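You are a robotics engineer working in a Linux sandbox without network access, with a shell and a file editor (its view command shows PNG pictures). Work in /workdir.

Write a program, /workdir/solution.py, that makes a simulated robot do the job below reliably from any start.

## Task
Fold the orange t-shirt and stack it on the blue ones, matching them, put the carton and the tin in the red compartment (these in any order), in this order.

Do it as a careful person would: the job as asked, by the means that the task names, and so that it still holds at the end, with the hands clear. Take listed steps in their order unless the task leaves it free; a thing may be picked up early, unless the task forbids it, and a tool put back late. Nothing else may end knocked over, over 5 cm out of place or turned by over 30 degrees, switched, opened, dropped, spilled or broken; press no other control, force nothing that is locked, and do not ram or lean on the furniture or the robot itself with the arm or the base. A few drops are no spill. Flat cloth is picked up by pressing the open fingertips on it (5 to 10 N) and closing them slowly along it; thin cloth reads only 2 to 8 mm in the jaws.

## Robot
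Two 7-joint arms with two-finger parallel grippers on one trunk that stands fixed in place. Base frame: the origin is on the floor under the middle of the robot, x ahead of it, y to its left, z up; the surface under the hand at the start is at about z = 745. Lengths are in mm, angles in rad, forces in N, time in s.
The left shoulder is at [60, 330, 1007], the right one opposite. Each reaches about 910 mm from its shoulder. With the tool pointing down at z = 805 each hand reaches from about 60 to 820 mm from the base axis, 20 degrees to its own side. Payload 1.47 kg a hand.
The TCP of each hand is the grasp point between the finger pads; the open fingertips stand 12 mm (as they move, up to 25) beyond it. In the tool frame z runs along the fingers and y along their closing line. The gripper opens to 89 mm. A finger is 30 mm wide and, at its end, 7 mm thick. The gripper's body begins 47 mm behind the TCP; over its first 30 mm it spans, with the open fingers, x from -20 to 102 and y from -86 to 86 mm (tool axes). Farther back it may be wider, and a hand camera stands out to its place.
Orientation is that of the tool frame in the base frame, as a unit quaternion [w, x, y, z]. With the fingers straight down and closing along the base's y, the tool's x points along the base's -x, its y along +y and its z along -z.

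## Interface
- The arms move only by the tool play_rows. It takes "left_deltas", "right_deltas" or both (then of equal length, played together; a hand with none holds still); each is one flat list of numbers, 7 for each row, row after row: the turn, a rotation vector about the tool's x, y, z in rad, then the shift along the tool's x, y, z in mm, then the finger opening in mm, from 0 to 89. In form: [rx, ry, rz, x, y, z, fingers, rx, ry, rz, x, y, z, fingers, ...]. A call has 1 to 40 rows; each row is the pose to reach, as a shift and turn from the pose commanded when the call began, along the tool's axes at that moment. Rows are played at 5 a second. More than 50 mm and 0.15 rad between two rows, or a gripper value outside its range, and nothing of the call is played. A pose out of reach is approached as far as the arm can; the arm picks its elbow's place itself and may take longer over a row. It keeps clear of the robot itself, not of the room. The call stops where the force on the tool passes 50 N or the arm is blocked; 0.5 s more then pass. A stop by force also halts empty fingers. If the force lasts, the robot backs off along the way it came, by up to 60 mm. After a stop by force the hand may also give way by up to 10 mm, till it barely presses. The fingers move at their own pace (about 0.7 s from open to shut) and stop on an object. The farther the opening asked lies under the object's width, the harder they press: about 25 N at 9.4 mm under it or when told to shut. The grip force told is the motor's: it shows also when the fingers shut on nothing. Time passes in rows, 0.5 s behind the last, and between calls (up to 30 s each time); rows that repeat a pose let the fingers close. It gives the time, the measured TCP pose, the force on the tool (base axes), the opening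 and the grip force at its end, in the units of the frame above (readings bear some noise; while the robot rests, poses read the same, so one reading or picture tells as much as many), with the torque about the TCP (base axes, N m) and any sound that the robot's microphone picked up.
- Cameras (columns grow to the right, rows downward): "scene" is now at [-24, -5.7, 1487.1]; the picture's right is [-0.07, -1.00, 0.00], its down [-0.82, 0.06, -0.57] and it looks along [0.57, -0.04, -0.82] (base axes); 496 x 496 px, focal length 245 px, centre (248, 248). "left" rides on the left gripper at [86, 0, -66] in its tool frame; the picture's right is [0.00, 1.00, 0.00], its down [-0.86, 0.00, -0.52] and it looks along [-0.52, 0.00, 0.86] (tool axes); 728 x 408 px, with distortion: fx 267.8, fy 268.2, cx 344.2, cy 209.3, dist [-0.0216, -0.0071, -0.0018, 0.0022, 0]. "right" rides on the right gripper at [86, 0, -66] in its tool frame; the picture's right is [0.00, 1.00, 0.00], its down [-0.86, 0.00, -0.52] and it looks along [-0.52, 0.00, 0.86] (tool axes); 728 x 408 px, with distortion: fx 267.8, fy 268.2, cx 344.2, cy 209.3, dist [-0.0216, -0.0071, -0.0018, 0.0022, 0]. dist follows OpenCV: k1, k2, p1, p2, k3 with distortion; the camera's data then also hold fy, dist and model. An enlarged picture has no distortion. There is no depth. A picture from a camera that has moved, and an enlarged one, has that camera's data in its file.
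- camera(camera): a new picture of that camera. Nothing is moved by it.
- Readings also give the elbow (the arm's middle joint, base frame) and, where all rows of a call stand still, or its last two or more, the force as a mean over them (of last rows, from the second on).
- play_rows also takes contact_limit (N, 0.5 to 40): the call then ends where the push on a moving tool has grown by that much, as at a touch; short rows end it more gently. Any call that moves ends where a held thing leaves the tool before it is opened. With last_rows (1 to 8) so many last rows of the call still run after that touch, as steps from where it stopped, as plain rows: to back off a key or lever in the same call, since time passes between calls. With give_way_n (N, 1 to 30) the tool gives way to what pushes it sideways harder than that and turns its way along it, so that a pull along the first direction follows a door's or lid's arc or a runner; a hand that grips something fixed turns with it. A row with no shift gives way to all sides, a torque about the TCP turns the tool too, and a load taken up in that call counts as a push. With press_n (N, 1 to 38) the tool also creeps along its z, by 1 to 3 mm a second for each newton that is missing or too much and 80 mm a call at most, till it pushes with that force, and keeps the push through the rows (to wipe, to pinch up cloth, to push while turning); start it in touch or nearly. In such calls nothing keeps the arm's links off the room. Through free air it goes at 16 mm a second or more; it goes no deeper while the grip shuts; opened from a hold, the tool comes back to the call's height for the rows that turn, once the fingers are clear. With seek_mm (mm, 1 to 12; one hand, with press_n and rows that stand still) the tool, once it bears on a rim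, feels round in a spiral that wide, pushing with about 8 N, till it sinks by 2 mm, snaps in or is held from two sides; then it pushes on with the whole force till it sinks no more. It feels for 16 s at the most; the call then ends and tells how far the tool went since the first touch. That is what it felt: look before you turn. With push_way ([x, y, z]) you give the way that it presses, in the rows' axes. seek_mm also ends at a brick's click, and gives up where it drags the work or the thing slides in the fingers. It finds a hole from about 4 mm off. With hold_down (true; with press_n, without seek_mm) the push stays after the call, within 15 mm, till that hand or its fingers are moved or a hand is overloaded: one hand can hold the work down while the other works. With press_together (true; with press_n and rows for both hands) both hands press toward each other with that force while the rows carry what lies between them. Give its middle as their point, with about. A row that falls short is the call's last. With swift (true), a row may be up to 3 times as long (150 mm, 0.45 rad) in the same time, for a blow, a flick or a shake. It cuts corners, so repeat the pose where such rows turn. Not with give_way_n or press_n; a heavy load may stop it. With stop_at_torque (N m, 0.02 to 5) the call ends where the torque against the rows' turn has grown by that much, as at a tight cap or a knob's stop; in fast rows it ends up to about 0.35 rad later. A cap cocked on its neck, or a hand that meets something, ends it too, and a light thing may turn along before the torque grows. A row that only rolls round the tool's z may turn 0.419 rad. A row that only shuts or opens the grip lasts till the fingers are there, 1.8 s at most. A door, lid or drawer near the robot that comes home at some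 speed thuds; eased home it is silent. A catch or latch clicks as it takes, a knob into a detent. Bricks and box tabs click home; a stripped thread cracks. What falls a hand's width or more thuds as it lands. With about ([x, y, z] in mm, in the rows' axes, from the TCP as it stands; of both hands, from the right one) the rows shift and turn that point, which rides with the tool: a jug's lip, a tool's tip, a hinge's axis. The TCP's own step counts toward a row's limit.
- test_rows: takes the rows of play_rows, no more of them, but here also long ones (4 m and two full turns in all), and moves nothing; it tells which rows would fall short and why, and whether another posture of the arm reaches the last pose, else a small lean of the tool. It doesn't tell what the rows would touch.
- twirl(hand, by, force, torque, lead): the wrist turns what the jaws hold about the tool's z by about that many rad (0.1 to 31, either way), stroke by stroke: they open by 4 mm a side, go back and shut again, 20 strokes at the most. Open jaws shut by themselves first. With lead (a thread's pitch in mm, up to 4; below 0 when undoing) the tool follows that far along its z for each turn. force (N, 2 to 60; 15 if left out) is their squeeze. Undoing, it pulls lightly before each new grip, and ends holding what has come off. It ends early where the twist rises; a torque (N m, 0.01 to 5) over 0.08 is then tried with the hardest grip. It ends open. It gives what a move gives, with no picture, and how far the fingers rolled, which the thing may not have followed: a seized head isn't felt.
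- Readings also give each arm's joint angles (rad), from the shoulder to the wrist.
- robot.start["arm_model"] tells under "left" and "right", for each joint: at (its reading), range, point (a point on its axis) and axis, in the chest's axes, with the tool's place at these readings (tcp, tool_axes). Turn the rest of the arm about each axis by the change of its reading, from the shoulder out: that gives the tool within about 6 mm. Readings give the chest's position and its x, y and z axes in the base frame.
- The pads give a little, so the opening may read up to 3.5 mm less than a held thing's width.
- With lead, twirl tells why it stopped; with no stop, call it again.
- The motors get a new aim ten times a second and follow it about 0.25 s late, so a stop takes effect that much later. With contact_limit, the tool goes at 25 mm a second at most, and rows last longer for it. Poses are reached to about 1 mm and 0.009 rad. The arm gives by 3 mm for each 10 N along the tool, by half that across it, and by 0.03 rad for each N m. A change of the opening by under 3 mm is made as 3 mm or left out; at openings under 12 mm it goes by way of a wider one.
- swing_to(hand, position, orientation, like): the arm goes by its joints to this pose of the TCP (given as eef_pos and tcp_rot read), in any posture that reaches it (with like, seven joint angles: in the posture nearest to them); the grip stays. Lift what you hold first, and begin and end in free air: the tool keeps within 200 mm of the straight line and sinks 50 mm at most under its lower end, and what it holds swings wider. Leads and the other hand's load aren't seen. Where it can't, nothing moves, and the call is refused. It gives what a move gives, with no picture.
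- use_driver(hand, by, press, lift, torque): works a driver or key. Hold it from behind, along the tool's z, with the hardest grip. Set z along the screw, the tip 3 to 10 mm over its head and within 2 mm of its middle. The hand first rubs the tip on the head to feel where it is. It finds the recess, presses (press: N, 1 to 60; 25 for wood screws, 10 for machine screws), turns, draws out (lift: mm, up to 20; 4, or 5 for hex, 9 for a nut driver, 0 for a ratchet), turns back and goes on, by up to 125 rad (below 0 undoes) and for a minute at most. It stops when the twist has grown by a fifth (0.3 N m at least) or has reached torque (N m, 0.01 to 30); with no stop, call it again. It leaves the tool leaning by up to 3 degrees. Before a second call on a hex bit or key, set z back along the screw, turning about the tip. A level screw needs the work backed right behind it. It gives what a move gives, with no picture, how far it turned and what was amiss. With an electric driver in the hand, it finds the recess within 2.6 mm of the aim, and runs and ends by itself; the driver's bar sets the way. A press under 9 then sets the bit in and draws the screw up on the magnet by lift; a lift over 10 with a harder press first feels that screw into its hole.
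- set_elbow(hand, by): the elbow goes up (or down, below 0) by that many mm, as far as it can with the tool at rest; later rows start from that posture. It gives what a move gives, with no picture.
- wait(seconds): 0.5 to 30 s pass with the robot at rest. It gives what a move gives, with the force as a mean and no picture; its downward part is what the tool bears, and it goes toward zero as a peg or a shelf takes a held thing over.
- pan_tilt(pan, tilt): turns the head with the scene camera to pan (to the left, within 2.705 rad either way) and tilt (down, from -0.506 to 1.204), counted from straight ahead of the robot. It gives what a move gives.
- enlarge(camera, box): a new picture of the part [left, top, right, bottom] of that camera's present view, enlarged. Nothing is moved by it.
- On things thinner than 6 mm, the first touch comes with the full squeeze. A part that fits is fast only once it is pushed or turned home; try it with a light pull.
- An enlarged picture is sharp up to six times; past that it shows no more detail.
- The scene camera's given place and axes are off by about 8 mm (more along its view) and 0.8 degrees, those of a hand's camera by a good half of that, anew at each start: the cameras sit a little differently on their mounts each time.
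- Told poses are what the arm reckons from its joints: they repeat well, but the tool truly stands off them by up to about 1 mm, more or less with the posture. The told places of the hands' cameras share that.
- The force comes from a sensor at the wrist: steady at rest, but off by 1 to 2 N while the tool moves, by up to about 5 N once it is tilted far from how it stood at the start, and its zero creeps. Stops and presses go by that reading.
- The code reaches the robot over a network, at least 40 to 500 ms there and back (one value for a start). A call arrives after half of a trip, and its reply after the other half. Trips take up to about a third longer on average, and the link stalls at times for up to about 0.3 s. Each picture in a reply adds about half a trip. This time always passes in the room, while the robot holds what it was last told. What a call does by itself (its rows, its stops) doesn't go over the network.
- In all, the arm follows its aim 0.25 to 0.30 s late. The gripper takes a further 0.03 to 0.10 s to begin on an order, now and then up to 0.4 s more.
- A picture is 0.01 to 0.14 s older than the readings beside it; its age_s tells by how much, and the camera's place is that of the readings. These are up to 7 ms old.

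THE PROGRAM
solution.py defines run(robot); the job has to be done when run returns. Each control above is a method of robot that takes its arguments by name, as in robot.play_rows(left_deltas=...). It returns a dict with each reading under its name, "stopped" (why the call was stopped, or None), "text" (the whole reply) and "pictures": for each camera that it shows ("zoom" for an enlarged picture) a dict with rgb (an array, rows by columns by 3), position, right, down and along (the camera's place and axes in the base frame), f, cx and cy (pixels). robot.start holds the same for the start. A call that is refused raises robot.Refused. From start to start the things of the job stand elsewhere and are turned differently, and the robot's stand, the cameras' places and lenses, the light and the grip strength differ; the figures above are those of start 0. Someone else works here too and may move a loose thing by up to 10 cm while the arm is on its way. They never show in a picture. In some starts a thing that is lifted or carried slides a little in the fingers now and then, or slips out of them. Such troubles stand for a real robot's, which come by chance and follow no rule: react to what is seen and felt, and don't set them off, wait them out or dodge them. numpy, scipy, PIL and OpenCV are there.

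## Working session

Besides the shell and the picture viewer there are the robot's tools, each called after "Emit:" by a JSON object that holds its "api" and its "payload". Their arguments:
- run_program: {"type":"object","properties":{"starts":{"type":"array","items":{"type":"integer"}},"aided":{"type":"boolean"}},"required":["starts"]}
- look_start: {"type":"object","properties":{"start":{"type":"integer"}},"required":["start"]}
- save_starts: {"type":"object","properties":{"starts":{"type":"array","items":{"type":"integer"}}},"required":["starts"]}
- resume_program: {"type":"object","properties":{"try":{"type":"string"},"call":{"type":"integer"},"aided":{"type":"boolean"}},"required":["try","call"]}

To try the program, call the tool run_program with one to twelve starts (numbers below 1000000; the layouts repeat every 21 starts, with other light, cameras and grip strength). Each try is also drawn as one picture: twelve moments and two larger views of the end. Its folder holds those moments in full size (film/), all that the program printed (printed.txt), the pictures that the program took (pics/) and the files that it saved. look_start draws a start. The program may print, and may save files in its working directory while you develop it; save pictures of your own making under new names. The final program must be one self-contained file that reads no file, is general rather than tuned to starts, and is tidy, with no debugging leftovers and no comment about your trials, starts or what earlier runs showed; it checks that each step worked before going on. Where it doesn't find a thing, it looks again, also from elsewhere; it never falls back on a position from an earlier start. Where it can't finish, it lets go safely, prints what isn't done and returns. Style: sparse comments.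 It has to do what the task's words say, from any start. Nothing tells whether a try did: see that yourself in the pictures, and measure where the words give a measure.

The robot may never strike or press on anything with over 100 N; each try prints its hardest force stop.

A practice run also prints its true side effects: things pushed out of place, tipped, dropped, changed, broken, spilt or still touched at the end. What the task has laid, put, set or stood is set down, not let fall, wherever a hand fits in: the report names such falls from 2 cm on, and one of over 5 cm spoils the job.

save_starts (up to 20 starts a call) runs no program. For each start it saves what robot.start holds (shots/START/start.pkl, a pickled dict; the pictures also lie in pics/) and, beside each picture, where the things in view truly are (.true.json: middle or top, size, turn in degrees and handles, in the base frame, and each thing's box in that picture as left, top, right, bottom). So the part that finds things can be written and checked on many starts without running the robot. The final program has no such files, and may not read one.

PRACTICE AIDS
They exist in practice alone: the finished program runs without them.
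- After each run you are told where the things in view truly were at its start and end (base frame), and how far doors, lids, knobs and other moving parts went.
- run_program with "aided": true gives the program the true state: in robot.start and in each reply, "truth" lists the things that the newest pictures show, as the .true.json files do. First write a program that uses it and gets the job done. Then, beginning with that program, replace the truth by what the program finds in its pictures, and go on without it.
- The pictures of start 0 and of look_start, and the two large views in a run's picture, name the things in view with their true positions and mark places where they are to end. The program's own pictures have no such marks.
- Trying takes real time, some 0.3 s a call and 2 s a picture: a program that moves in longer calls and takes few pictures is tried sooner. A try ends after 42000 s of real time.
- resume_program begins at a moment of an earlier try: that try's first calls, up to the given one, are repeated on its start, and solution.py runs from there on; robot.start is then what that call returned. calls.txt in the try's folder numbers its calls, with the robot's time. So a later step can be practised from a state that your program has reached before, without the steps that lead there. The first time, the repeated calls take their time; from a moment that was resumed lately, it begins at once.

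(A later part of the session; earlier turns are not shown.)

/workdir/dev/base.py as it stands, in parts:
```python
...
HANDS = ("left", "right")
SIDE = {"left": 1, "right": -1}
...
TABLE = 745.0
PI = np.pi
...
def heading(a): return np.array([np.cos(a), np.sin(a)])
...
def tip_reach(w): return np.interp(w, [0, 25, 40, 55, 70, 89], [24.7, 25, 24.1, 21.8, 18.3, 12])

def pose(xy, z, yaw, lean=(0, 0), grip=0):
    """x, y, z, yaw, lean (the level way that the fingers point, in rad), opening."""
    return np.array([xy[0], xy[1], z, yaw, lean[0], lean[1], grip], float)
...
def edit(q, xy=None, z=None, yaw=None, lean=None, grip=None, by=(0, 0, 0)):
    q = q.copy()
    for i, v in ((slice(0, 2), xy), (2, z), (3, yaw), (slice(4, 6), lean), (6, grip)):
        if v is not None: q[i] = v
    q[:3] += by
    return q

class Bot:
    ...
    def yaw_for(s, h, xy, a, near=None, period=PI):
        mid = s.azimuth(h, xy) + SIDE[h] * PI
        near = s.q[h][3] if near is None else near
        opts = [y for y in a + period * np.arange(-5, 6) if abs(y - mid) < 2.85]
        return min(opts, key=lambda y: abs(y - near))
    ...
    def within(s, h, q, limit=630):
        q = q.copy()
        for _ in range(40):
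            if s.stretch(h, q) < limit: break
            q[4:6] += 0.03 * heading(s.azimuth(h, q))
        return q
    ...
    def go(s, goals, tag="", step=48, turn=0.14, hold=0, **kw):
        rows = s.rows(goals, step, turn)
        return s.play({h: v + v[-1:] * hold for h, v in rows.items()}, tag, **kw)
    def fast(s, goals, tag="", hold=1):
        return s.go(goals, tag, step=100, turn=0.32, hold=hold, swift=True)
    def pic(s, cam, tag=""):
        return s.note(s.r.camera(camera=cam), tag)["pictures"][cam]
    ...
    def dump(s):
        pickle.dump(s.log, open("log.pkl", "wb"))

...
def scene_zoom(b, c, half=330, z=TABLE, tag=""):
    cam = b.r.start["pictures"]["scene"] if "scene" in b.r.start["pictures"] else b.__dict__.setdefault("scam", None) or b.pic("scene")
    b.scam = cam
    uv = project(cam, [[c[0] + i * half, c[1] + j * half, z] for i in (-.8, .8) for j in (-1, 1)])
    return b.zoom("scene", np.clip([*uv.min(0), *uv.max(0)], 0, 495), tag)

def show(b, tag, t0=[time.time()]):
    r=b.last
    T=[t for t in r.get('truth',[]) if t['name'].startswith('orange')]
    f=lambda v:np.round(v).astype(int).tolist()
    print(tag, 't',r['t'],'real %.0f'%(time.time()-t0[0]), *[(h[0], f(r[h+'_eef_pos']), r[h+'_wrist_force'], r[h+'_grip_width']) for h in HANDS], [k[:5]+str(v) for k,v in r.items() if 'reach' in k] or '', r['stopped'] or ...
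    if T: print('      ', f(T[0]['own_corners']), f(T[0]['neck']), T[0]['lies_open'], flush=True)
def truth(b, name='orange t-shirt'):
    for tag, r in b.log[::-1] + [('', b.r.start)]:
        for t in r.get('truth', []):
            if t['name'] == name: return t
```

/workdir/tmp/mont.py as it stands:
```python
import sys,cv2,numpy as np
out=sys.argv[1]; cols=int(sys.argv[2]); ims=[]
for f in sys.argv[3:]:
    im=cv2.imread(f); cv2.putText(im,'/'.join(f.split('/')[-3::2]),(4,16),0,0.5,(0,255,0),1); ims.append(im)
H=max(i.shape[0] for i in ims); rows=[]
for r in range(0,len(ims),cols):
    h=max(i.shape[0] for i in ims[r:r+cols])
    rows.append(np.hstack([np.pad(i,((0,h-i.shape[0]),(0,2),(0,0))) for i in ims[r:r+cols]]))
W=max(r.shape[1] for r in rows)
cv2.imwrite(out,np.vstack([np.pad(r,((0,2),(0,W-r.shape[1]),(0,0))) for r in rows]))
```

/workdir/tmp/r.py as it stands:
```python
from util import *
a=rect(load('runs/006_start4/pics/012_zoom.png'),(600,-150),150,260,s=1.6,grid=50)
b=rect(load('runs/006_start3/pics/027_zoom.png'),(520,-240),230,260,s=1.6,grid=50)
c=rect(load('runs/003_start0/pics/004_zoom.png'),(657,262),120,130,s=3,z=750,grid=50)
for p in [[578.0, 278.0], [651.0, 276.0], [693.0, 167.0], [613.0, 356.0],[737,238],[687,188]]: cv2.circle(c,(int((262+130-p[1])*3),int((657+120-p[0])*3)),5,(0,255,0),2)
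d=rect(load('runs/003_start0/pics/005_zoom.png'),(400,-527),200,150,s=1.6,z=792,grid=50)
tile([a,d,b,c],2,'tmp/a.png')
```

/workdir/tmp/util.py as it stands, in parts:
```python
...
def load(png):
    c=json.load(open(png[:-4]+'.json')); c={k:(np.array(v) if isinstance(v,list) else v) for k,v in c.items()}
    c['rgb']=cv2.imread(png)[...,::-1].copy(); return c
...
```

View /workdir/tmp/a.png

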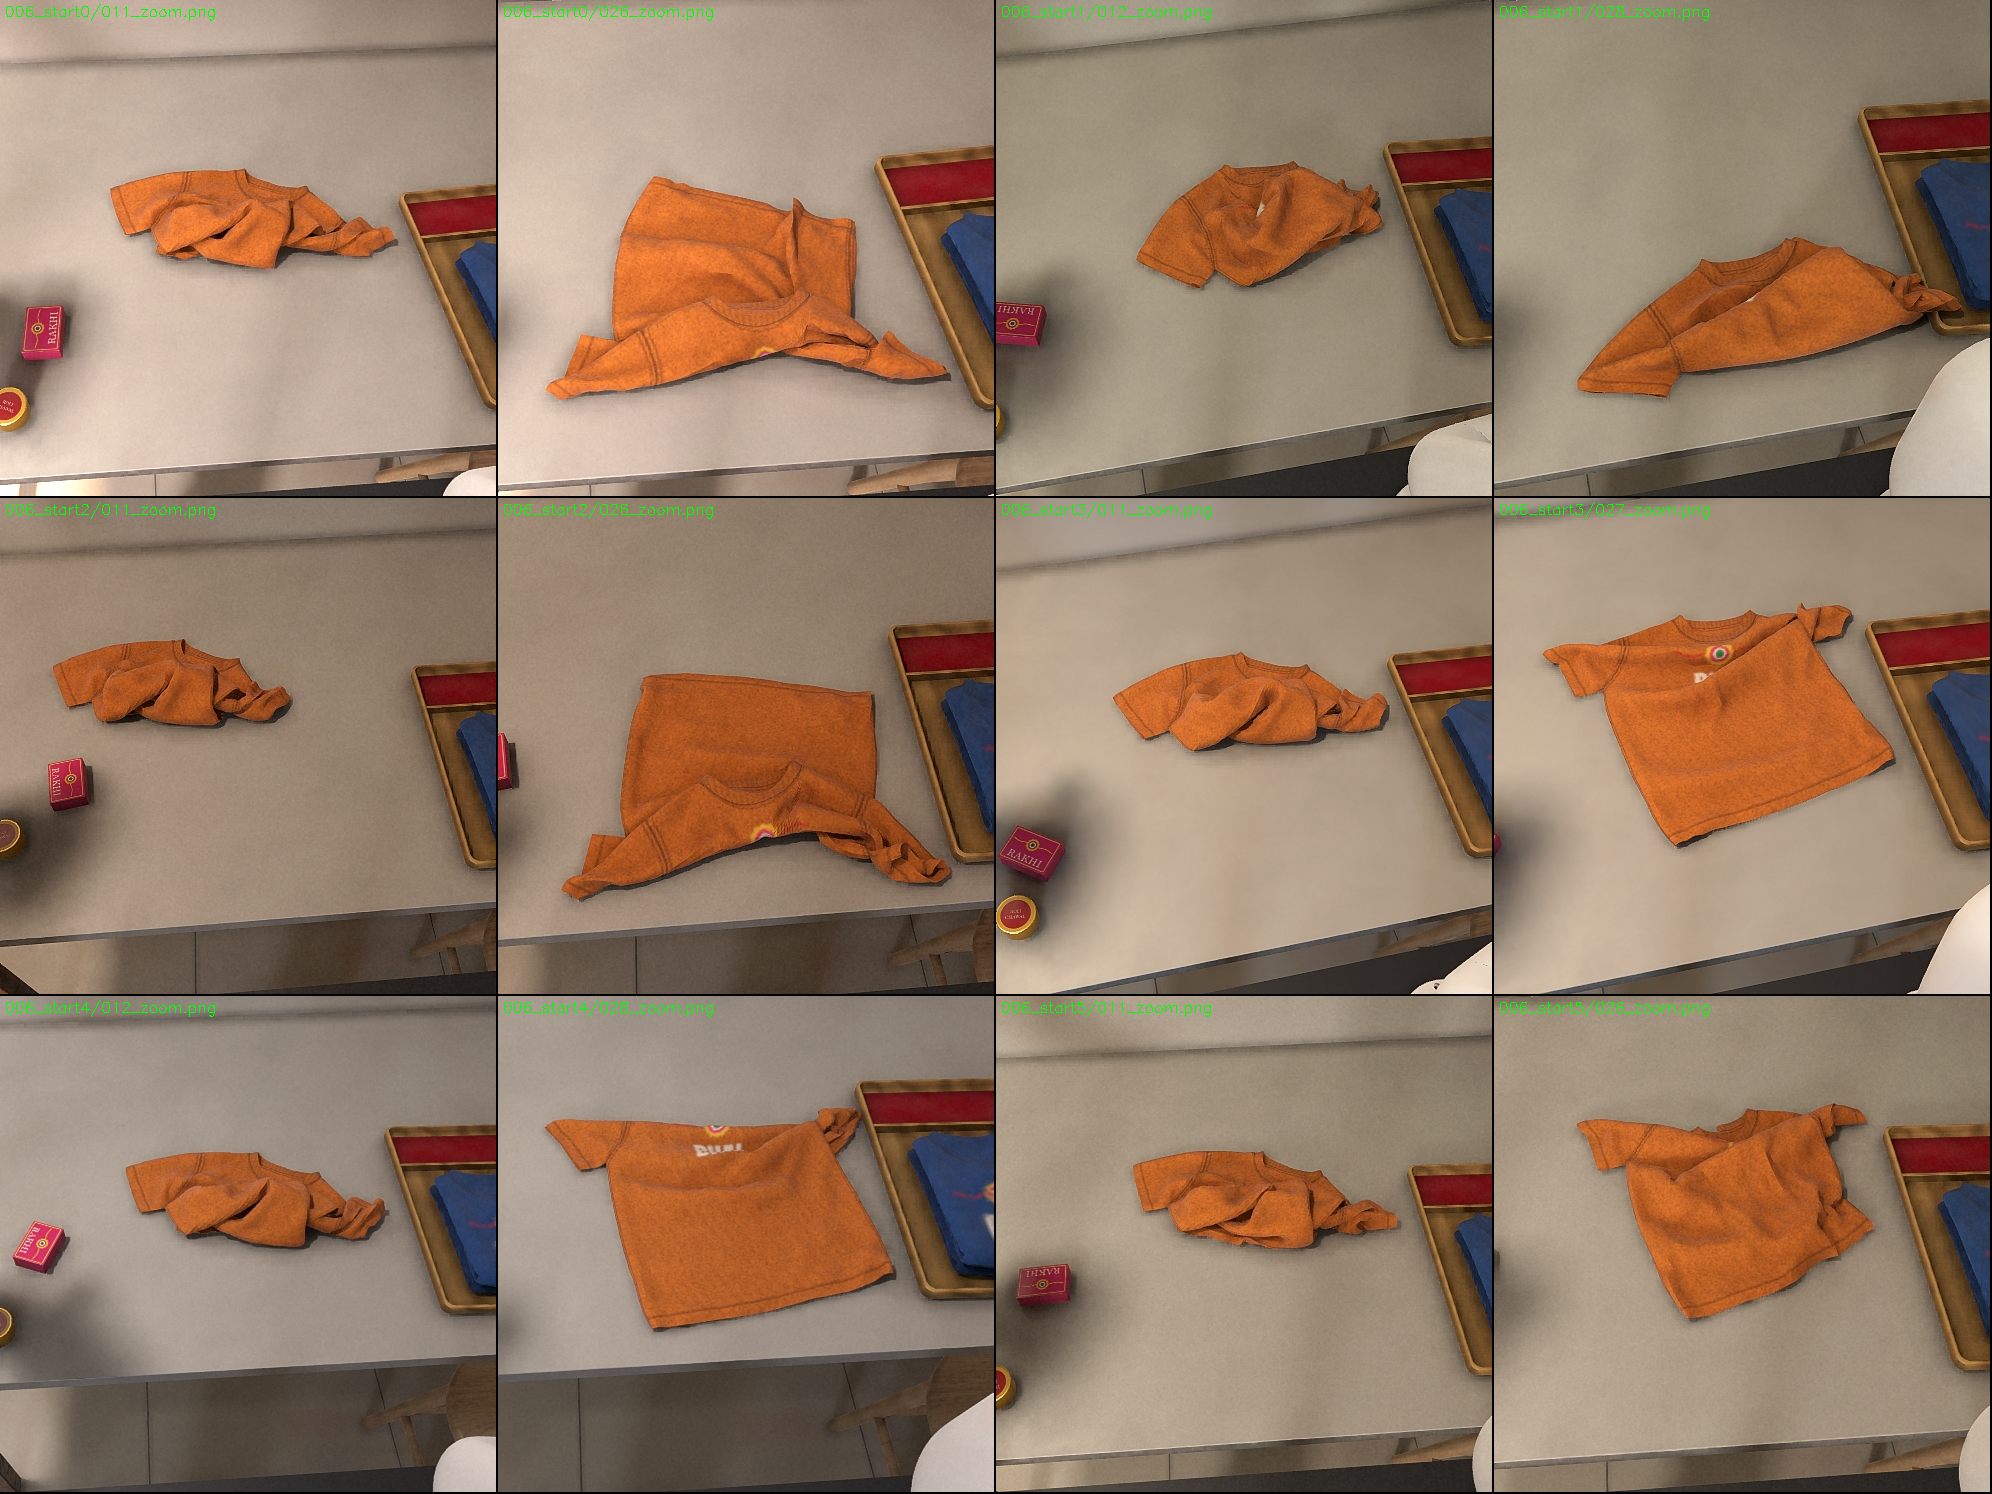

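```bash
cd /workdir; rm tmp/a.png; python3 tmp/r.py
```

```text
(no output)
```

View /workdir/tmp/a.png

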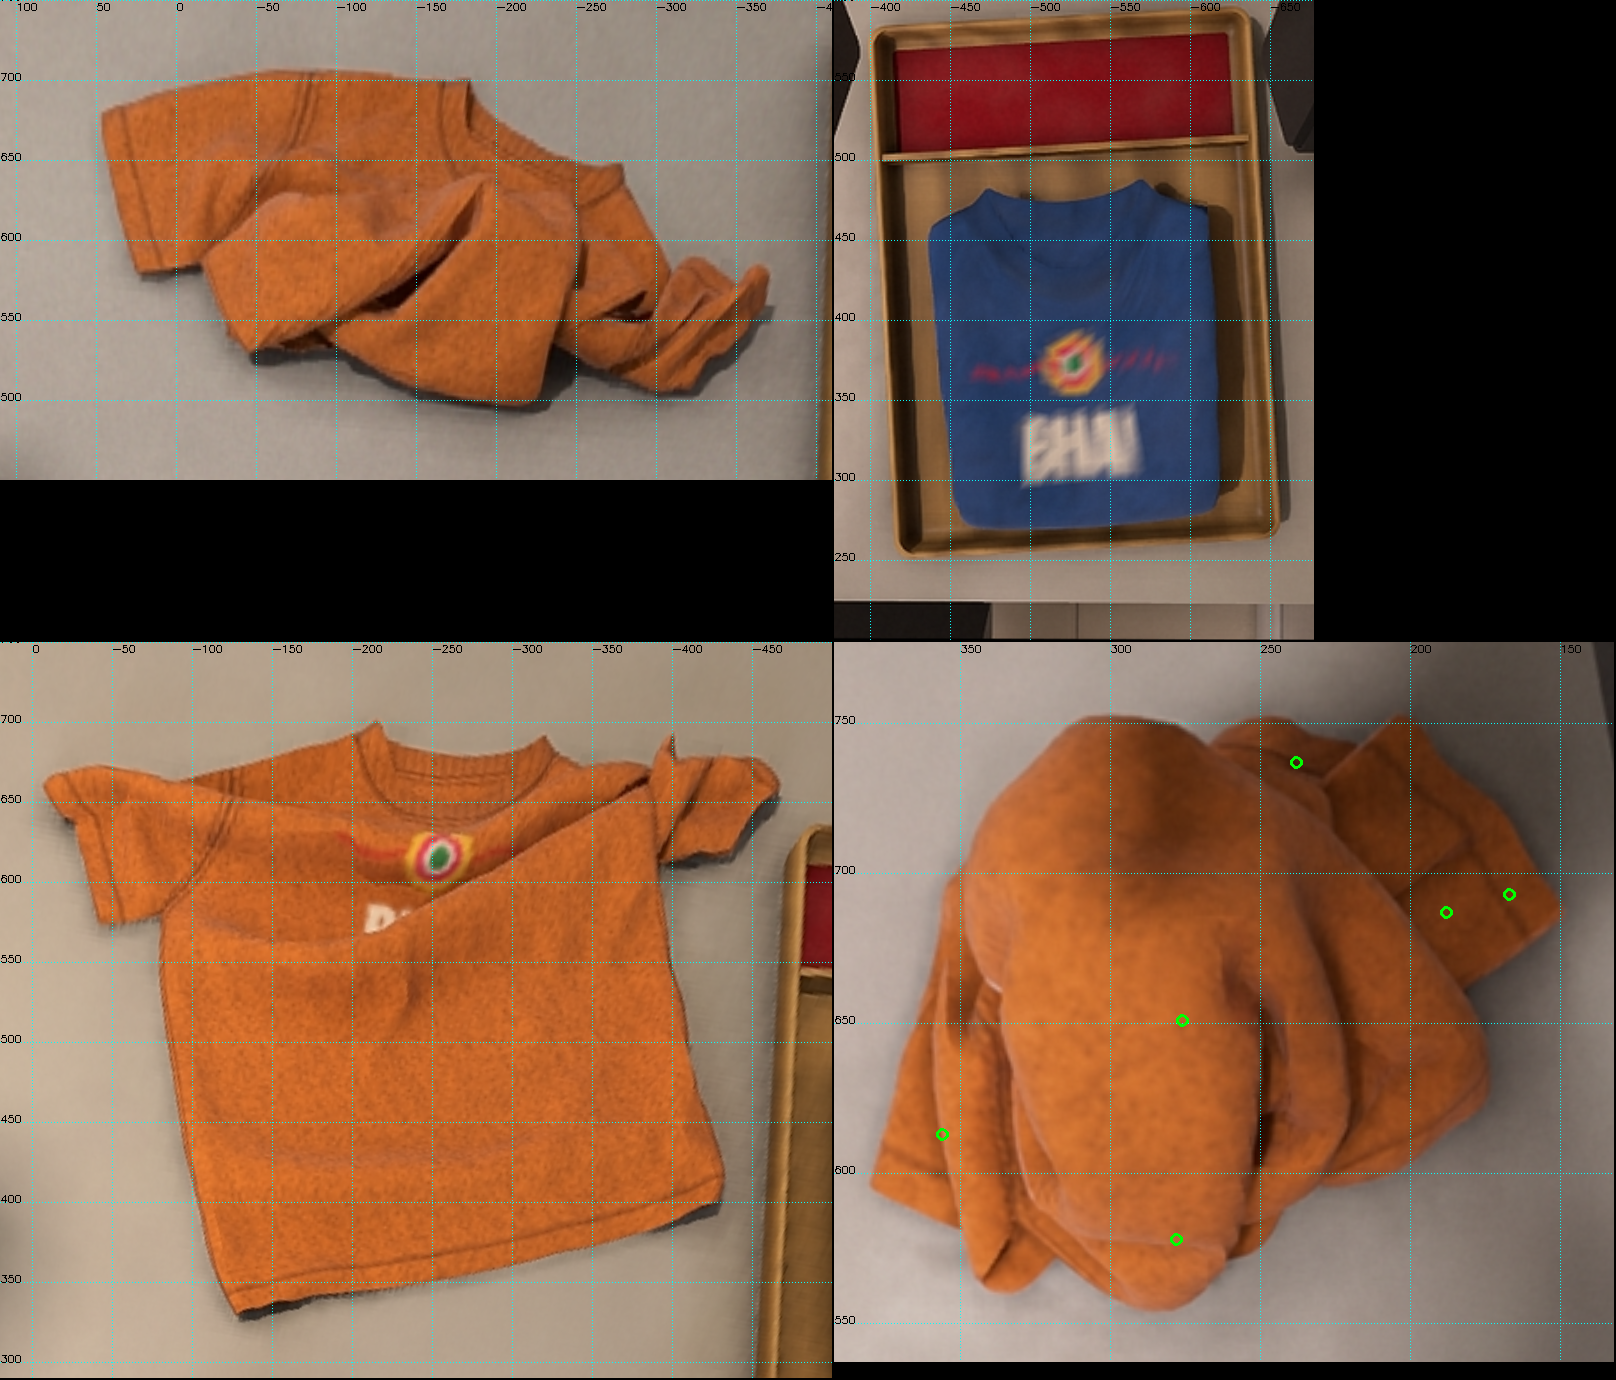

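```bash
cd /workdir; python3 - <<'E'
s=open('dev/base.py').read()
s=s.replace("    print(tag, 't',r['t']","    say(tag, 't',r['t']").replace("if T: print('      ', f(T[0]['own_corners']), f(T[0]['neck']), T[0]['lies_open'], flush=True)","if T: say('      ', f(T[0]['own_corners']), f(T[0]['neck']), T[0]['lies_open'])")
s+='''
def say(*a):
    with open("notes.txt","a") as f: print(*a,file=f)
STARTS=[382.6,365.1,377.0,363.6,406.8,456.4,397.0,383.5,423.6,360.3,443.0,469.1,354.7,380.4,387.5,422.5,421.4,380.0,403.6,439.1]
def layout(robot): return int(np.argmin(np.abs(np.array(STARTS)-robot.start['left_eef_pos'][0])))
'''
open('dev/base.py','w').write(s)
E
cat > dev/e5.py <<'E'
def take(b,h,xy,yaw,w,under):
    q=b.within(h,pose(xy,TABLE+120,b.yaw_for(h,xy,yaw),grip=min(89,w+25)))
    b.fast({h:q}); b.pic(h)
    b.go({h:edit(q,z=TABLE+tip_reach(w)+4)},'down',step=35,hold=1)
    b.go({h:edit(b.q[h],grip=w-under)},'grip'); say(b.last[h+'_gripper_force'])
    b.go({h:edit(b.q[h],z=TABLE+140)},'up'); say(b.last[h+'_gripper_force'])
def put(b,h,xy,yaw,w,floor,period=PI):
    q=b.within(h,pose(xy,TABLE+140,b.yaw_for(h,xy,yaw,near=-PI if h=='right' else None),grip=b.q[h][6]))
    b.go({h:[q,edit(q,z=floor+tip_reach(w)+14)]},'over'); b.pic(h)
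    b.go({h:edit(q,z=floor+tip_reach(w))},'touch',step=5,contact_limit=4)
    b.go({h:[edit(b.q[h],grip=w+12),edit(b.q[h],grip=w+12,z=TABLE+160)]},'free')
def run(robot):
    b=Bot(robot); n=layout(robot); k=truth(b,'red compartment'); yc=k['top'][1]+365
    for i,(x,dy,lean,a) in enumerate(((420,100,0,0),(600,110,0.0,PI/2),(420,100,0.5,0),(600,110,0.4,PI/2),(520,110,-0.4,0))):
        b.fast({h:pose([x,yc+SIDE[h]*dy],TABLE+70,b.yaw_for(h,[x,yc+SIDE[h]*dy],a,near=SIDE[h]*PI*1.2),(lean,0) if i!=3 else (0,-SIDE[h]*lean),0) for h in HANDS},'cal')
        scene_zoom(b,[x,yc],150,TABLE+50,'cal')
    park=lambda h:pose([380,SIDE[h]*520+yc/2],1020,SIDE[h]*PI,grip=89)
    b.fast({h:[edit(b.q[h],z=950),park(h)] for h in HANDS})
    scene_zoom(b,[560,yc+30],520,tag='all')
    under={0:2,4:4,11:7,19:12}[n]
    ky=np.radians(k['yaw']+90)
    for name,w,off in (('carton',70,50),('tin',50,-50)):
        t=truth(b,name); scene_zoom(b,t['centre'],80,tag=name)
        take(b,'left',t['centre'],np.radians(t['yaw']+90) if name=='carton' else b.q['left'][3],w,under)
        put(b,'left',[480,-80],0,w,TABLE); b.fast({'left':park('left')})
        scene_zoom(b,[480,-80],80,tag=name); t=truth(b,name); say(t)
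        take(b,'right',t['centre'],np.radians(t['yaw']+90) if name=='carton' else b.q['right'][3],w,under)
        put(b,'right',np.array(k['top'][:2])+off*heading(ky+PI/2),ky,w,750); b.fast({'right':park('right')})
    scene_zoom(b,k['top'],160)
    b.dump()
E
cat dev/base.py dev/e5.py > solution.py
```

```text
(no output)
```

Emit:
{"api": "run_program", "payload": {"starts": [0,4,11,19], "aided": true}}

```text
start 0: the program ran to its end; ended at 85 s after 57 calls; force stops 0; side effects: none; picture: runs/007_start0/film.png
truly, at the start (base frame, mm): orange t-shirt middle [657.0, 272.0, 777.0], its own corners (two of the hem, then the upper outer ends) [[578.0, 278.0, 746.0], [651.0, 276.0, 746.0], [693.0, 167.0, 746.0], [613.0, 356.0, 746.0]], the middle of its top edge [737.0, 238.0, 750.0], 21% lying open; carton middle [389.0, 164.0, 757.0], turned 0.0 degrees; red compartment top [561.0, -519.0, 750.0], turned -86.0 degrees; tin middle [281.0, 200.0, 758.0], turned -113.0 degrees
truly, at the end (base frame, mm): orange t-shirt middle [657.0, 272.0, 777.0], its own corners (two of the hem, then the upper outer ends) [[578.0, 278.0, 746.0], [651.0, 276.0, 746.0], [693.0, 167.0, 746.0], [613.0, 356.0, 746.0]], the middle of its top edge [737.0, 238.0, 750.0], 21% lying open; carton middle [560.0, -471.0, 762.0], turned -86.0 degrees; red compartment top [561.0, -519.0, 750.0], turned -86.0 degrees; tin middle [517.0, -227.0, 770.0], turned 153.0 degrees; folded blue t-shirt middle [382.0, -530.0, 781.0], turned -86.0 degrees; folded blue t-shirt middle [389.0, -528.0, 760.0], turned -86.0 degrees; gift tray middle [428.0, -527.0, 756.0], turned -86.0 degrees

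start 4: the program ran to its end; ended at 91 s after 57 calls; force stops 0; side effects: none; picture: runs/007_start4/film.png
truly, at the start (base frame, mm): orange t-shirt middle [694.0, 264.0, 777.0], its own corners (two of the hem, then the upper outer ends) [[615.0, 260.0, 746.0], [687.0, 268.0, 746.0], [743.0, 165.0, 746.0], [639.0, 342.0, 746.0]], the middle of its top edge [778.0, 241.0, 750.0], 21% lying open; carton middle [505.0, 174.0, 757.0], turned 158.0 degrees; red compartment top [670.0, -536.0, 750.0], turned -92.0 degrees; tin middle [373.0, 223.0, 758.0], turned -80.0 degrees
truly, at the end (base frame, mm): orange t-shirt middle [694.0, 264.0, 777.0], its own corners (two of the hem, then the upper outer ends) [[615.0, 260.0, 746.0], [687.0, 268.0, 746.0], [743.0, 165.0, 746.0], [639.0, 342.0, 746.0]], the middle of its top edge [778.0, 241.0, 750.0], 21% lying open; carton middle [673.0, -485.0, 762.0], turned 88.0 degrees; red compartment top [670.0, -536.0, 750.0], turned -92.0 degrees; tin middle [670.0, -587.0, 763.0], turned -83.0 degrees; folded blue t-shirt middle [490.0, -530.0, 781.0], turned -92.0 degrees; folded blue t-shirt middle [495.0, -533.0, 760.0], turned -92.0 degrees; gift tray middle [536.0, -532.0, 756.0], turned -92.0 degrees

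start 11: the program ran to its end; ended at 78 s after 57 calls; force stops 0; side effects: none; picture: runs/007_start11/film.png
truly, at the start (base frame, mm): orange t-shirt middle [627.0, 411.0, 777.0], its own corners (two of the hem, then the upper outer ends) [[551.0, 431.0, 746.0], [622.0, 417.0, 746.0], [645.0, 302.0, 746.0], [599.0, 501.0, 746.0]], the middle of its top edge [701.0, 364.0, 750.0], 20% lying open; carton middle [382.0, 340.0, 757.0], turned 6.0 degrees; red compartment top [574.0, -364.0, 750.0], turned -86.0 degrees; tin middle [294.0, 352.0, 758.0], turned -58.0 degrees
truly, at the end (base frame, mm): orange t-shirt middle [627.0, 411.0, 777.0], its own corners (two of the hem, then the upper outer ends) [[551.0, 431.0, 746.0], [622.0, 417.0, 746.0], [645.0, 302.0, 746.0], [599.0, 501.0, 746.0]], the middle of its top edge [701.0, 364.0, 750.0], 20% lying open; carton middle [571.0, -312.0, 762.0], turned 94.0 degrees; red compartment top [574.0, -364.0, 750.0], turned -86.0 degrees; tin middle [578.0, -414.0, 763.0], turned -54.0 degrees; folded blue t-shirt middle [394.0, -377.0, 781.0], turned -86.0 degrees; folded blue t-shirt middle [401.0, -374.0, 760.0], turned -86.0 degrees; gift tray middle [440.0, -374.0, 756.0], turned -86.0 degrees

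start 19: the program ran to its end; ended at 84 s after 57 calls; force stops 0; side effects: none; picture: runs/007_start19/film.png
truly, at the start (base frame, mm): orange t-shirt middle [733.0, 57.0, 777.0], its own corners (two of the hem, then the upper outer ends) [[659.0, 87.0, 746.0], [728.0, 63.0, 746.0], [736.0, -53.0, 746.0], [715.0, 150.0, 746.0]], the middle of its top edge [799.0, 1.0, 750.0], 21% lying open; carton middle [431.0, 101.0, 757.0], turned 16.0 degrees; red compartment top [634.0, -633.0, 750.0], turned -92.0 degrees; tin middle [340.0, 67.0, 758.0], turned -93.0 degrees; folded blue t-shirt middle [454.0, -627.0, 781.0], turned -92.0 degrees; gift tray middle [500.0, -629.0, 756.0], turned -92.0 degrees; folded blue t-shirt middle [459.0, -630.0, 760.0], turned -92.0 degrees
truly, at the end (base frame, mm): orange t-shirt middle [733.0, 57.0, 777.0], its own corners (two of the hem, then the upper outer ends) [[659.0, 87.0, 746.0], [728.0, 63.0, 746.0], [736.0, -53.0, 746.0], [715.0, 150.0, 746.0]], the middle of its top edge [799.0, 1.0, 750.0], 21% lying open; carton middle [636.0, -583.0, 762.0], turned -92.0 degrees; red compartment top [634.0, -633.0, 750.0], turned -92.0 degrees; tin middle [633.0, -683.0, 763.0], turned -86.0 degrees; folded blue t-shirt middle [454.0, -627.0, 781.0], turned -92.0 degrees; folded blue t-shirt middle [459.0, -630.0, 760.0], turned -92.0 degrees; gift tray middle [500.0, -629.0, 756.0], turned -92.0 degrees
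```

```bash
cd /workdir; grep -v "^      " runs/007_start0/notes.txt | sed -n '8,60p' | cut -c1-170; for s in 4 11 19; do grep -A2 "^grip" runs/007_start$s/notes.txt | grep -v "^      \|^--" | cut -c1-130 | head -4; done; z=($(ls runs/007_start0/pics/*zoom.png)); python3 tmp/mont.py tmp/a.png 4 ${z[@]:0:8}
```

```text
3.3
up t 24.4 real 53 ('l', [389, 164, 885], [0.1, -0.1, 0.1], 69.6) ('r', [380, -597, 1020], [0.3, -0.1, 0.5], 88.8)  
3.6
over t 28.8 real 61 ('l', [481, -79, 778], [0.1, -0.2, 0.1], 69.6) ('r', [380, -597, 1020], [0.0, -0.1, -0.1], 88.8)  
touch t 30.6 real 66 ('l', [482, -80, 766], [0.1, -0.1, 0.1], 69.6) ('r', [380, -597, 1020], [-0.1, 0.1, 0.1], 88.8)  stopped in row 3 (left hand): the force on the tool 
free t 32.2 real 68 ('l', [481, -79, 905], [-0.1, -0.1, -0.6], 82.4) ('r', [380, -597, 1020], [0.2, 0.1, 0.2], 88.8)  
{'name': 'carton', 'centre': [482.0, -80.0, 757.0], 'size': [70.0, 50.0, 24.0], 'yaw': -90.0, 'tilt': 0, 'foot_top_z': [745.0, 769.0]}
down t 39.2 real 78 ('l', [381, 442, 1022], [0.1, -0.2, 0.0], 88.8) ('r', [480, -79, 768], [0.3, 0.0, 0.2], 88.8)  
grip t 40.2 real 79 ('l', [381, 442, 1022], [0.1, -0.3, 0.0], 88.8) ('r', [480, -79, 768], [0.1, -0.1, 0.6], 69.6)  
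3.2
up t 41.6 real 82 ('l', [381, 442, 1022], [0.2, -0.3, 0.1], 88.8) ('r', [479, -80, 886], [0.1, 0.1, 0.3], 69.6)  
3.4
over t 44.8 real 88 ('l', [380, 442, 1022], [-0.2, -0.3, 0.1], 88.8) ('r', [556, -469, 782], [-0.2, 0.0, 0.2], 69.6)  
touch t 46.4 real 92 ('l', [381, 442, 1022], [-0.1, -0.3, 0.1], 88.8) ('r', [556, -469, 773], [-0.2, -0.2, 0.3], 69.6)  stopped in row 3 (right hand): the force on the to
free t 48.1 real 95 ('l', [381, 442, 1022], [0.0, -0.3, 0.1], 88.8) ('r', [556, -468, 904], [0.1, -0.2, 0.1], 82.4)  
down t 53.0 real 102 ('l', [280, 200, 773], [0.1, -0.2, 0.0], 74.8) ('r', [380, -596, 1020], [-0.1, -0.1, 0.5], 88.8)  
grip t 55.2 real 106 ('l', [280, 201, 774], [-1.4, 0.5, 4.3], 49.6) ('r', [380, -596, 1020], [0.0, -0.2, 0.4], 88.8)  
24.1
up t 56.5 real 109 ('l', [281, 200, 886], [0.1, -0.4, -0.3], 49.6) ('r', [380, -596, 1020], [-0.2, 0.1, 0.8], 88.8)  
24.0
over t 59.3 real 115 ('l', [479, -81, 781], [0.0, -0.2, -0.2], 49.6) ('r', [380, -596, 1020], [0.0, -0.1, -0.1], 88.8)  
touch t 60.9 real 118 ('l', [480, -81, 773], [0.0, -0.1, 0.5], 49.6) ('r', [380, -596, 1020], [0.0, 0.0, 0.3], 88.8)  stopped in row 3 (left hand): the force on the tool 
free t 62.5 real 121 ('l', [479, -79, 905], [0.0, 0.1, 0.1], 62.0) ('r', [380, -596, 1020], [0.2, 0.0, 0.1], 88.8)  
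{'name': 'tin', 'centre': [480.0, -80.0, 758.0], 'size': [50.0, 50.0, 26.0], 'yaw': -113.0, 'tilt': 0, 'foot_top_z': [745.0, 771.0]}
down t 68.6 real 129 ('l', [379, 444, 1020], [0.0, -0.2, 0.1], 88.8) ('r', [481, -80, 770], [0.0, 0.1, 0.4], 74.8)  
grip t 69.6 real 130 ('l', [379, 444, 1020], [0.1, -0.2, 0.2], 88.8) ('r', [481, -80, 771], [0.2, -0.1, 0.3], 49.2)  
23.9
up t 70.6 real 132 ('l', [379, 444, 1020], [0.0, -0.4, 0.4], 88.8) ('r', [481, -79, 810], [0.2, -0.3, -0.3], 49.6)  stopped in row 2 (right hand): the held thing left the
18.1
over t 72.3 real 135 ('l', [379, 444, 1020], [0.1, -0.1, 0.2], 88.8) ('r', [521, -311, 846], [0.2, 0.2, 0.3], 47.6)  stopped in row 6 (right hand): the held thing left th
touch t 81.1 real 147 ('l', [379, 444, 1020], [-0.1, 0.0, 0.3], 88.8) ('r', [551, -489, 797], [0.1, -0.6, 2.6], 47.6)  stopped in row 40 (right hand): the force on the to
free t 83.0 real 150 ('l', [379, 444, 1020], [0.2, -0.1, 0.1], 88.8) ('r', [550, -488, 904], [-0.4, -0.1, 0.6], 61.6)  
grip t 26.5 real 57 ('l', [505, 174, 768], [-0.1, 0.1, 0.3], 68.8) ('r', [380, -605, 1020], [0.4, -0.1, 0.0], 88.8)  
10.4
grip t 44.5 real 87 ('l', [380, 435, 1020], [0.1, -0.3, -0.6], 88.8) ('r', [480, -80, 768], [-0.2, -0.1, 0.1], 68.8)  
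10.2
grip t 20.6 real 47 ('l', [382, 340, 768], [0.0, -0.1, 0.0], 68.4) ('r', [381, -520, 1020], [-0.2, 0.3, 0.1], 88.8)  
16.8
grip t 37.0 real 75 ('l', [381, 520, 1018], [-0.1, -0.1, -0.4], 88.8) ('r', [480, -80, 768], [-0.1, 0.0, 0.4], 68.4)  
17.0
grip t 22.4 real 51 ('l', [431, 101, 768], [0.0, 0.3, 1.3], 68.1) ('r', [531, -378, 883], [-0.2, 0.3, -0.2], 0.0)  
21.6
grip t 38.7 real 80 ('l', [380, 385, 1021], [-0.2, -0.3, -0.3], 88.9) ('r', [479, -80, 768], [-0.1, 0.2, 1.4], 68.1)  
21.1
```

View /workdir/tmp/a.png

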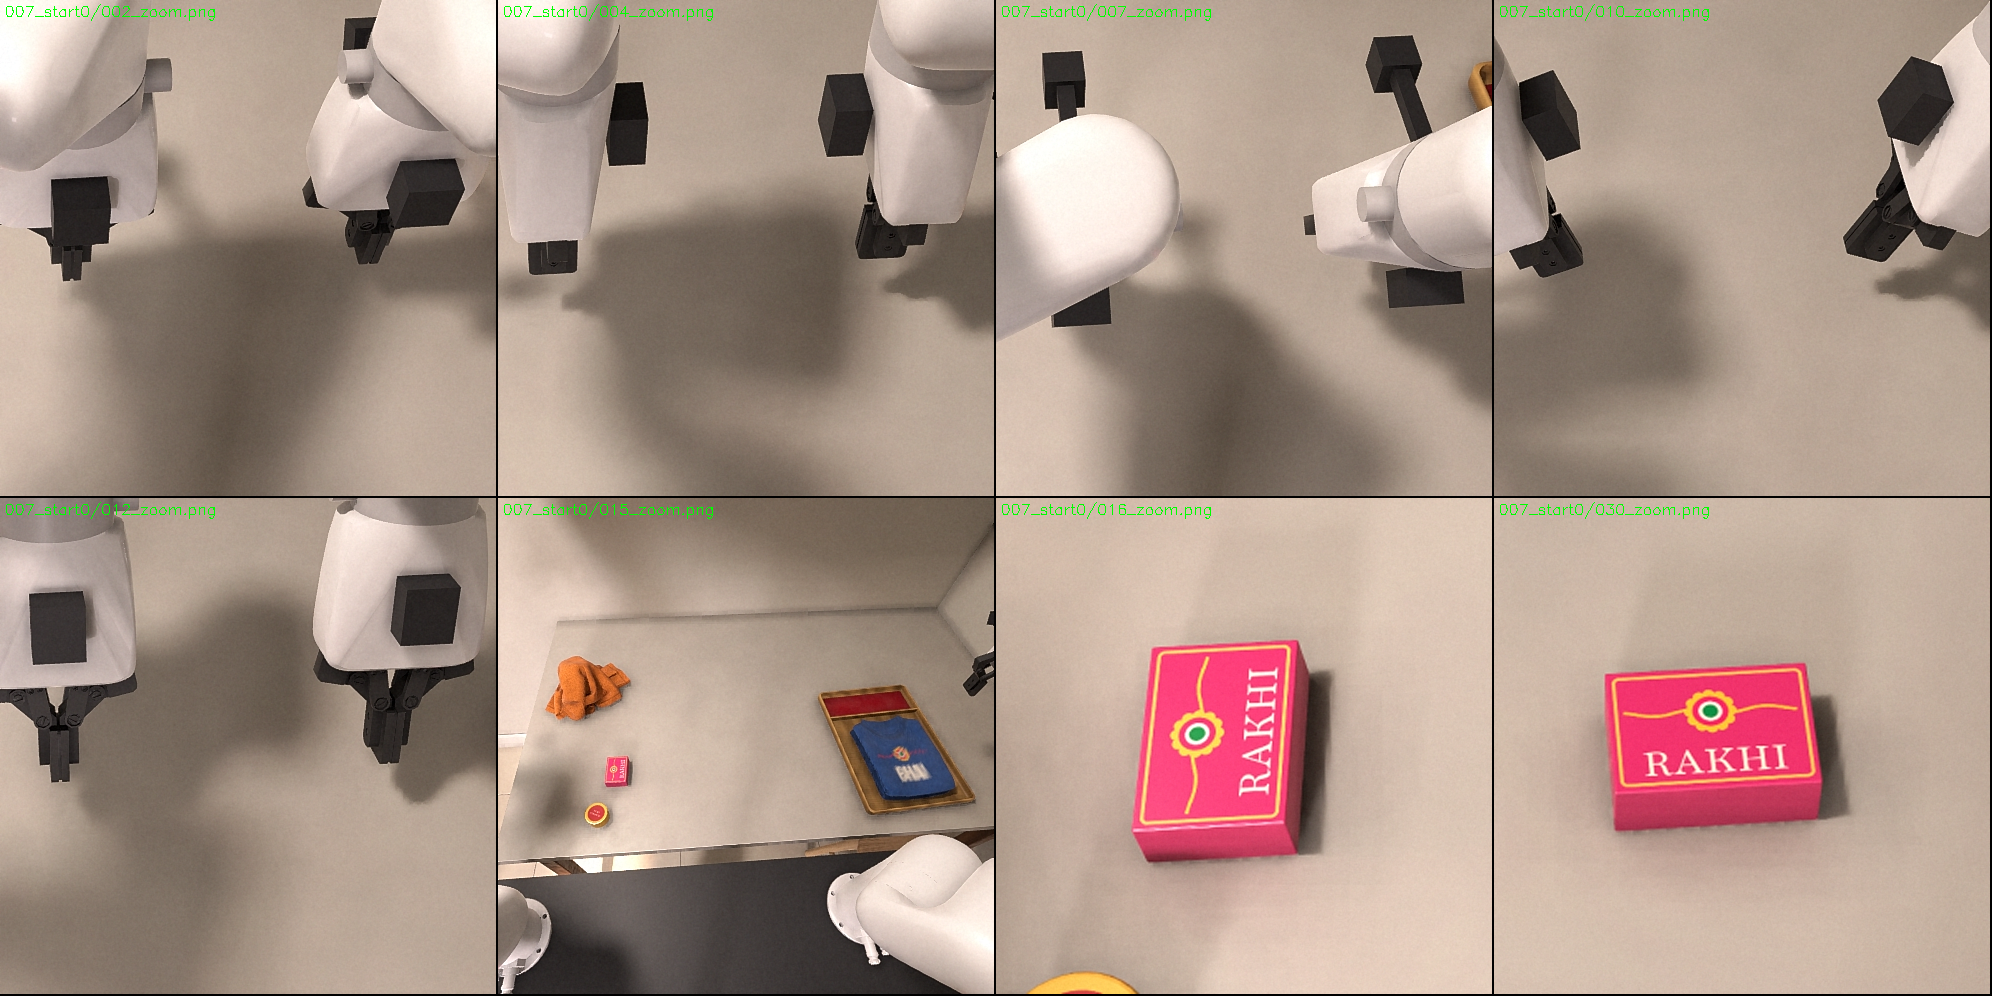

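```bash
cd /workdir; cat > tmp/j.py <<'E'
import pickle,numpy as np
L=pickle.load(open('runs/007_start0/log.pkl','rb'))
for t,r in L:
    if r['stopped']: print(t,r['stopped'][:230],[ (k,v) for k,v in r.items() if 'sound' in k or 'hear' in k])
print(set(k for t,r in L for k in r))
for d in ('006_start2','006_start0'):
  print(d)
  for t,r in pickle.load(open(f'runs/{d}/log.pkl','rb')):
    if 'left_eef_pos' in r and not r['pictures'] and t in ('','drag','lift','lay'): print(t,r['left_eef_pos'],r['left_joint angles'],r['right_eef_pos'],r['right_joint angles'])
E
python3 tmp/j.py
```

```text
touch stopped in row 3 (left hand): the force on the tool changed by as much as was asked; the commanded pose now lies on the row's line, as far along as the tool got []
touch stopped in row 3 (right hand): the force on the tool changed by as much as was asked; the commanded pose now lies on the row's line, as far along as the tool got []
touch stopped in row 3 (left hand): the force on the tool changed by as much as was asked; the commanded pose now lies on the row's line, as far along as the tool got []
up stopped in row 2 (right hand): the held thing left the tool; the commanded pose is now the measured one []
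over stopped in row 6 (right hand): the held thing left the tool; the commanded pose is now the measured one []
touch stopped in row 40 (right hand): the force on the tool changed by as much as was asked; the commanded pose now lies on the row's line, as far along as the tool got []
{'chest axes', 'stopped', '5.01 times; it has an f, cx and cy of its own', 'stopped in row 3 (left hand)', 'left_gripper_force', 'left_grip_width', 'right_joint angles', 'chest position', '8.86 times; it has an f, cx and cy of its own', 'stopped in row 6 (right hand)', "left joints allow a turn about the tool's z of", '1.39 times; it has an f, cx and cy of its own', 'right_elbow', 'left_eef_pos', 'truth', '4.82 times; it has an f, cx and cy of its own', 'left_mean force', 'right_mean force', 'left_torque', 'taken', 'right_gripper_force', 'text', 'stopped in row 40 (right hand)', 'stopped in row 2 (right hand)', '9.92 times; it has an f, cx and cy of its own', 'right_eef_pos', '5.33 times; it has an f, cx and cy of its own', "right joints allow a turn about the tool's z of", '10.55 times; it has an f, cx and cy of its own', 'pictures', 't', 'left_joint angles', 'right_torque', 'stopped in row 3 (right hand)', 'left_elbow', 'right_tcp_rot', 'left_tcp_rot', 'right_grip_width', '5.70 times; it has an f, cx and cy of its own', 'left_wrist_force', 'head pan, tilt', 'right_wrist_force'}
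006_start2
 [787.4, 248.8, 949.4] [2.925, -0.962, -2.398, 0.867, -0.635, 1.276, -0.609] [380.3, -480.3, 1050.6] [-0.225, -0.436, -0.173, 2.217, -0.075, 1.353, -0.363]
 [786.7, 248.1, 853.0] [2.96, -1.126, -2.414, 0.819, -0.688, 1.26, -0.602] [380.7, -479.4, 1050.1] [-0.225, -0.438, -0.171, 2.218, -0.075, 1.353, -0.363]
drag [609.3, -50.6, 844.6] [3.058, -1.398, -1.576, 1.22, -1.447, 1.583, 0.194] [380.4, -479.8, 1050.2] [-0.225, -0.436, -0.171, 2.218, -0.075, 1.353, -0.363]
 [400.1, 420.1, 999.9] [1.539, -1.52, -0.895, 2.224, -1.075, 2.054, -0.182] [380.4, -479.5, 1049.9] [-0.225, -0.438, -0.171, 2.218, -0.077, 1.353, -0.363]
 [718.8, 280.5, 854.8] [2.564, -1.499, -1.395, 1.161, -1.573, 1.758, -1.405] [611.2, -56.9, 855.1] [0.284, 0.613, 0.227, 1.531, -0.154, 1.019, -0.852]
lift [621.8, 121.6, 1147.2] [2.951, -0.986, -1.292, 0.808, -1.318, 2.068, -0.799] [620.1, -238.8, 1146.6] [0.038, 0.454, 0.216, 0.918, -0.105, 1.787, -1.358]
lay [300.0, 120.3, 783.7] [2.162, -1.632, -1.482, 2.651, -1.517, 1.66, 0.103] [298.9, -241.1, 782.9] [0.122, -0.326, 0.295, 2.991, 0.187, 0.482, -1.333]
 [380.7, 420.5, 996.8] [1.669, -1.726, -0.78, 2.251, -1.126, 2.271, -0.689] [378.9, -540.0, 1000.7] [-0.204, -0.337, -0.332, 2.264, -0.126, 1.201, -2.042]
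 [380.5, 420.4, 996.7] [1.667, -1.724, -0.78, 2.255, -1.126, 2.271, -0.689] [514.6, -77.8, 1109.8] [0.367, 0.806, 0.166, 0.422, 0.106, 2.304, -2.512]
 [380.3, 420.3, 996.8] [1.667, -1.724, -0.78, 2.253, -1.126, 2.271, -0.689] [399.2, -61.0, 900.8] [0.339, 0.253, 0.229, 1.913, 0.185, 1.365, -2.641]
006_start0
 [685.8, 187.7, 949.7] [0.675, 0.745, -0.74, 1.194, 0.482, 1.372, -1.253] [379.7, -480.4, 1050.2] [0.04, -0.468, -0.386, 2.213, -0.173, 1.37, -0.269]
 [685.7, 187.5, 854.2] [0.702, 0.824, -0.709, 1.354, 0.545, 1.159, -1.304] [379.8, -479.9, 1050.2] [0.042, -0.469, -0.384, 2.213, -0.173, 1.37, -0.271]
drag [519.0, -304.4, 799.4] [1.201, 1.173, -0.531, 0.92, 0.632, 0.81, -0.546] [379.8, -480.0, 1050.1] [0.042, -0.468, -0.384, 2.213, -0.173, 1.37, -0.271]
 [399.3, 325.8, 996.1] [1.063, -0.744, -0.826, 2.363, -0.527, 1.368, -0.731] [380.0, -479.9, 1049.9] [0.042, -0.468, -0.384, 2.213, -0.173, 1.37, -0.271]
 [648.7, 48.0, 851.2] [3.019, -0.988, -2.183, 1.253, -0.785, 1.286, -1.211] [519.5, -318.3, 854.8] [0.377, 0.133, -0.356, 2.238, 0.063, 0.785, -1.379]
lift [618.9, 36.3, 1145.0] [3.068, -0.658, -2.039, 0.935, -0.656, 1.62, -0.822] [617.9, -343.1, 1146.7] [0.232, 0.394, -0.387, 1.03, 0.145, 1.74, -1.676]
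lay [298.2, 36.4, 779.1] [2.67, -0.363, -1.854, 2.548, -0.658, 0.59, -0.206] [299.1, -343.5, 780.7] [0.216, -0.4, -0.377, 3.053, -0.319, 0.48, -1.421]
 [378.8, 326.7, 994.4] [1.346, -1.103, -0.901, 2.388, -0.775, 1.621, -0.796] [378.8, -633.8, 996.8] [0.22, -0.201, -0.918, 2.084, -0.169, 1.182, -2.199]
 [378.8, 327.1, 994.4] [1.344, -1.103, -0.899, 2.388, -0.775, 1.621, -0.798] [517.7, -153.2, 1115.6] [0.469, 0.586, -0.354, 0.798, 0.307, 2.217, -2.882]
 [378.8, 326.8, 994.4] [1.344, -1.103, -0.899, 2.388, -0.775, 1.621, -0.798] [397.6, -154.4, 895.2] [0.726, 0.129, -0.356, 2.087, 0.202, 1.36, -2.862]
```

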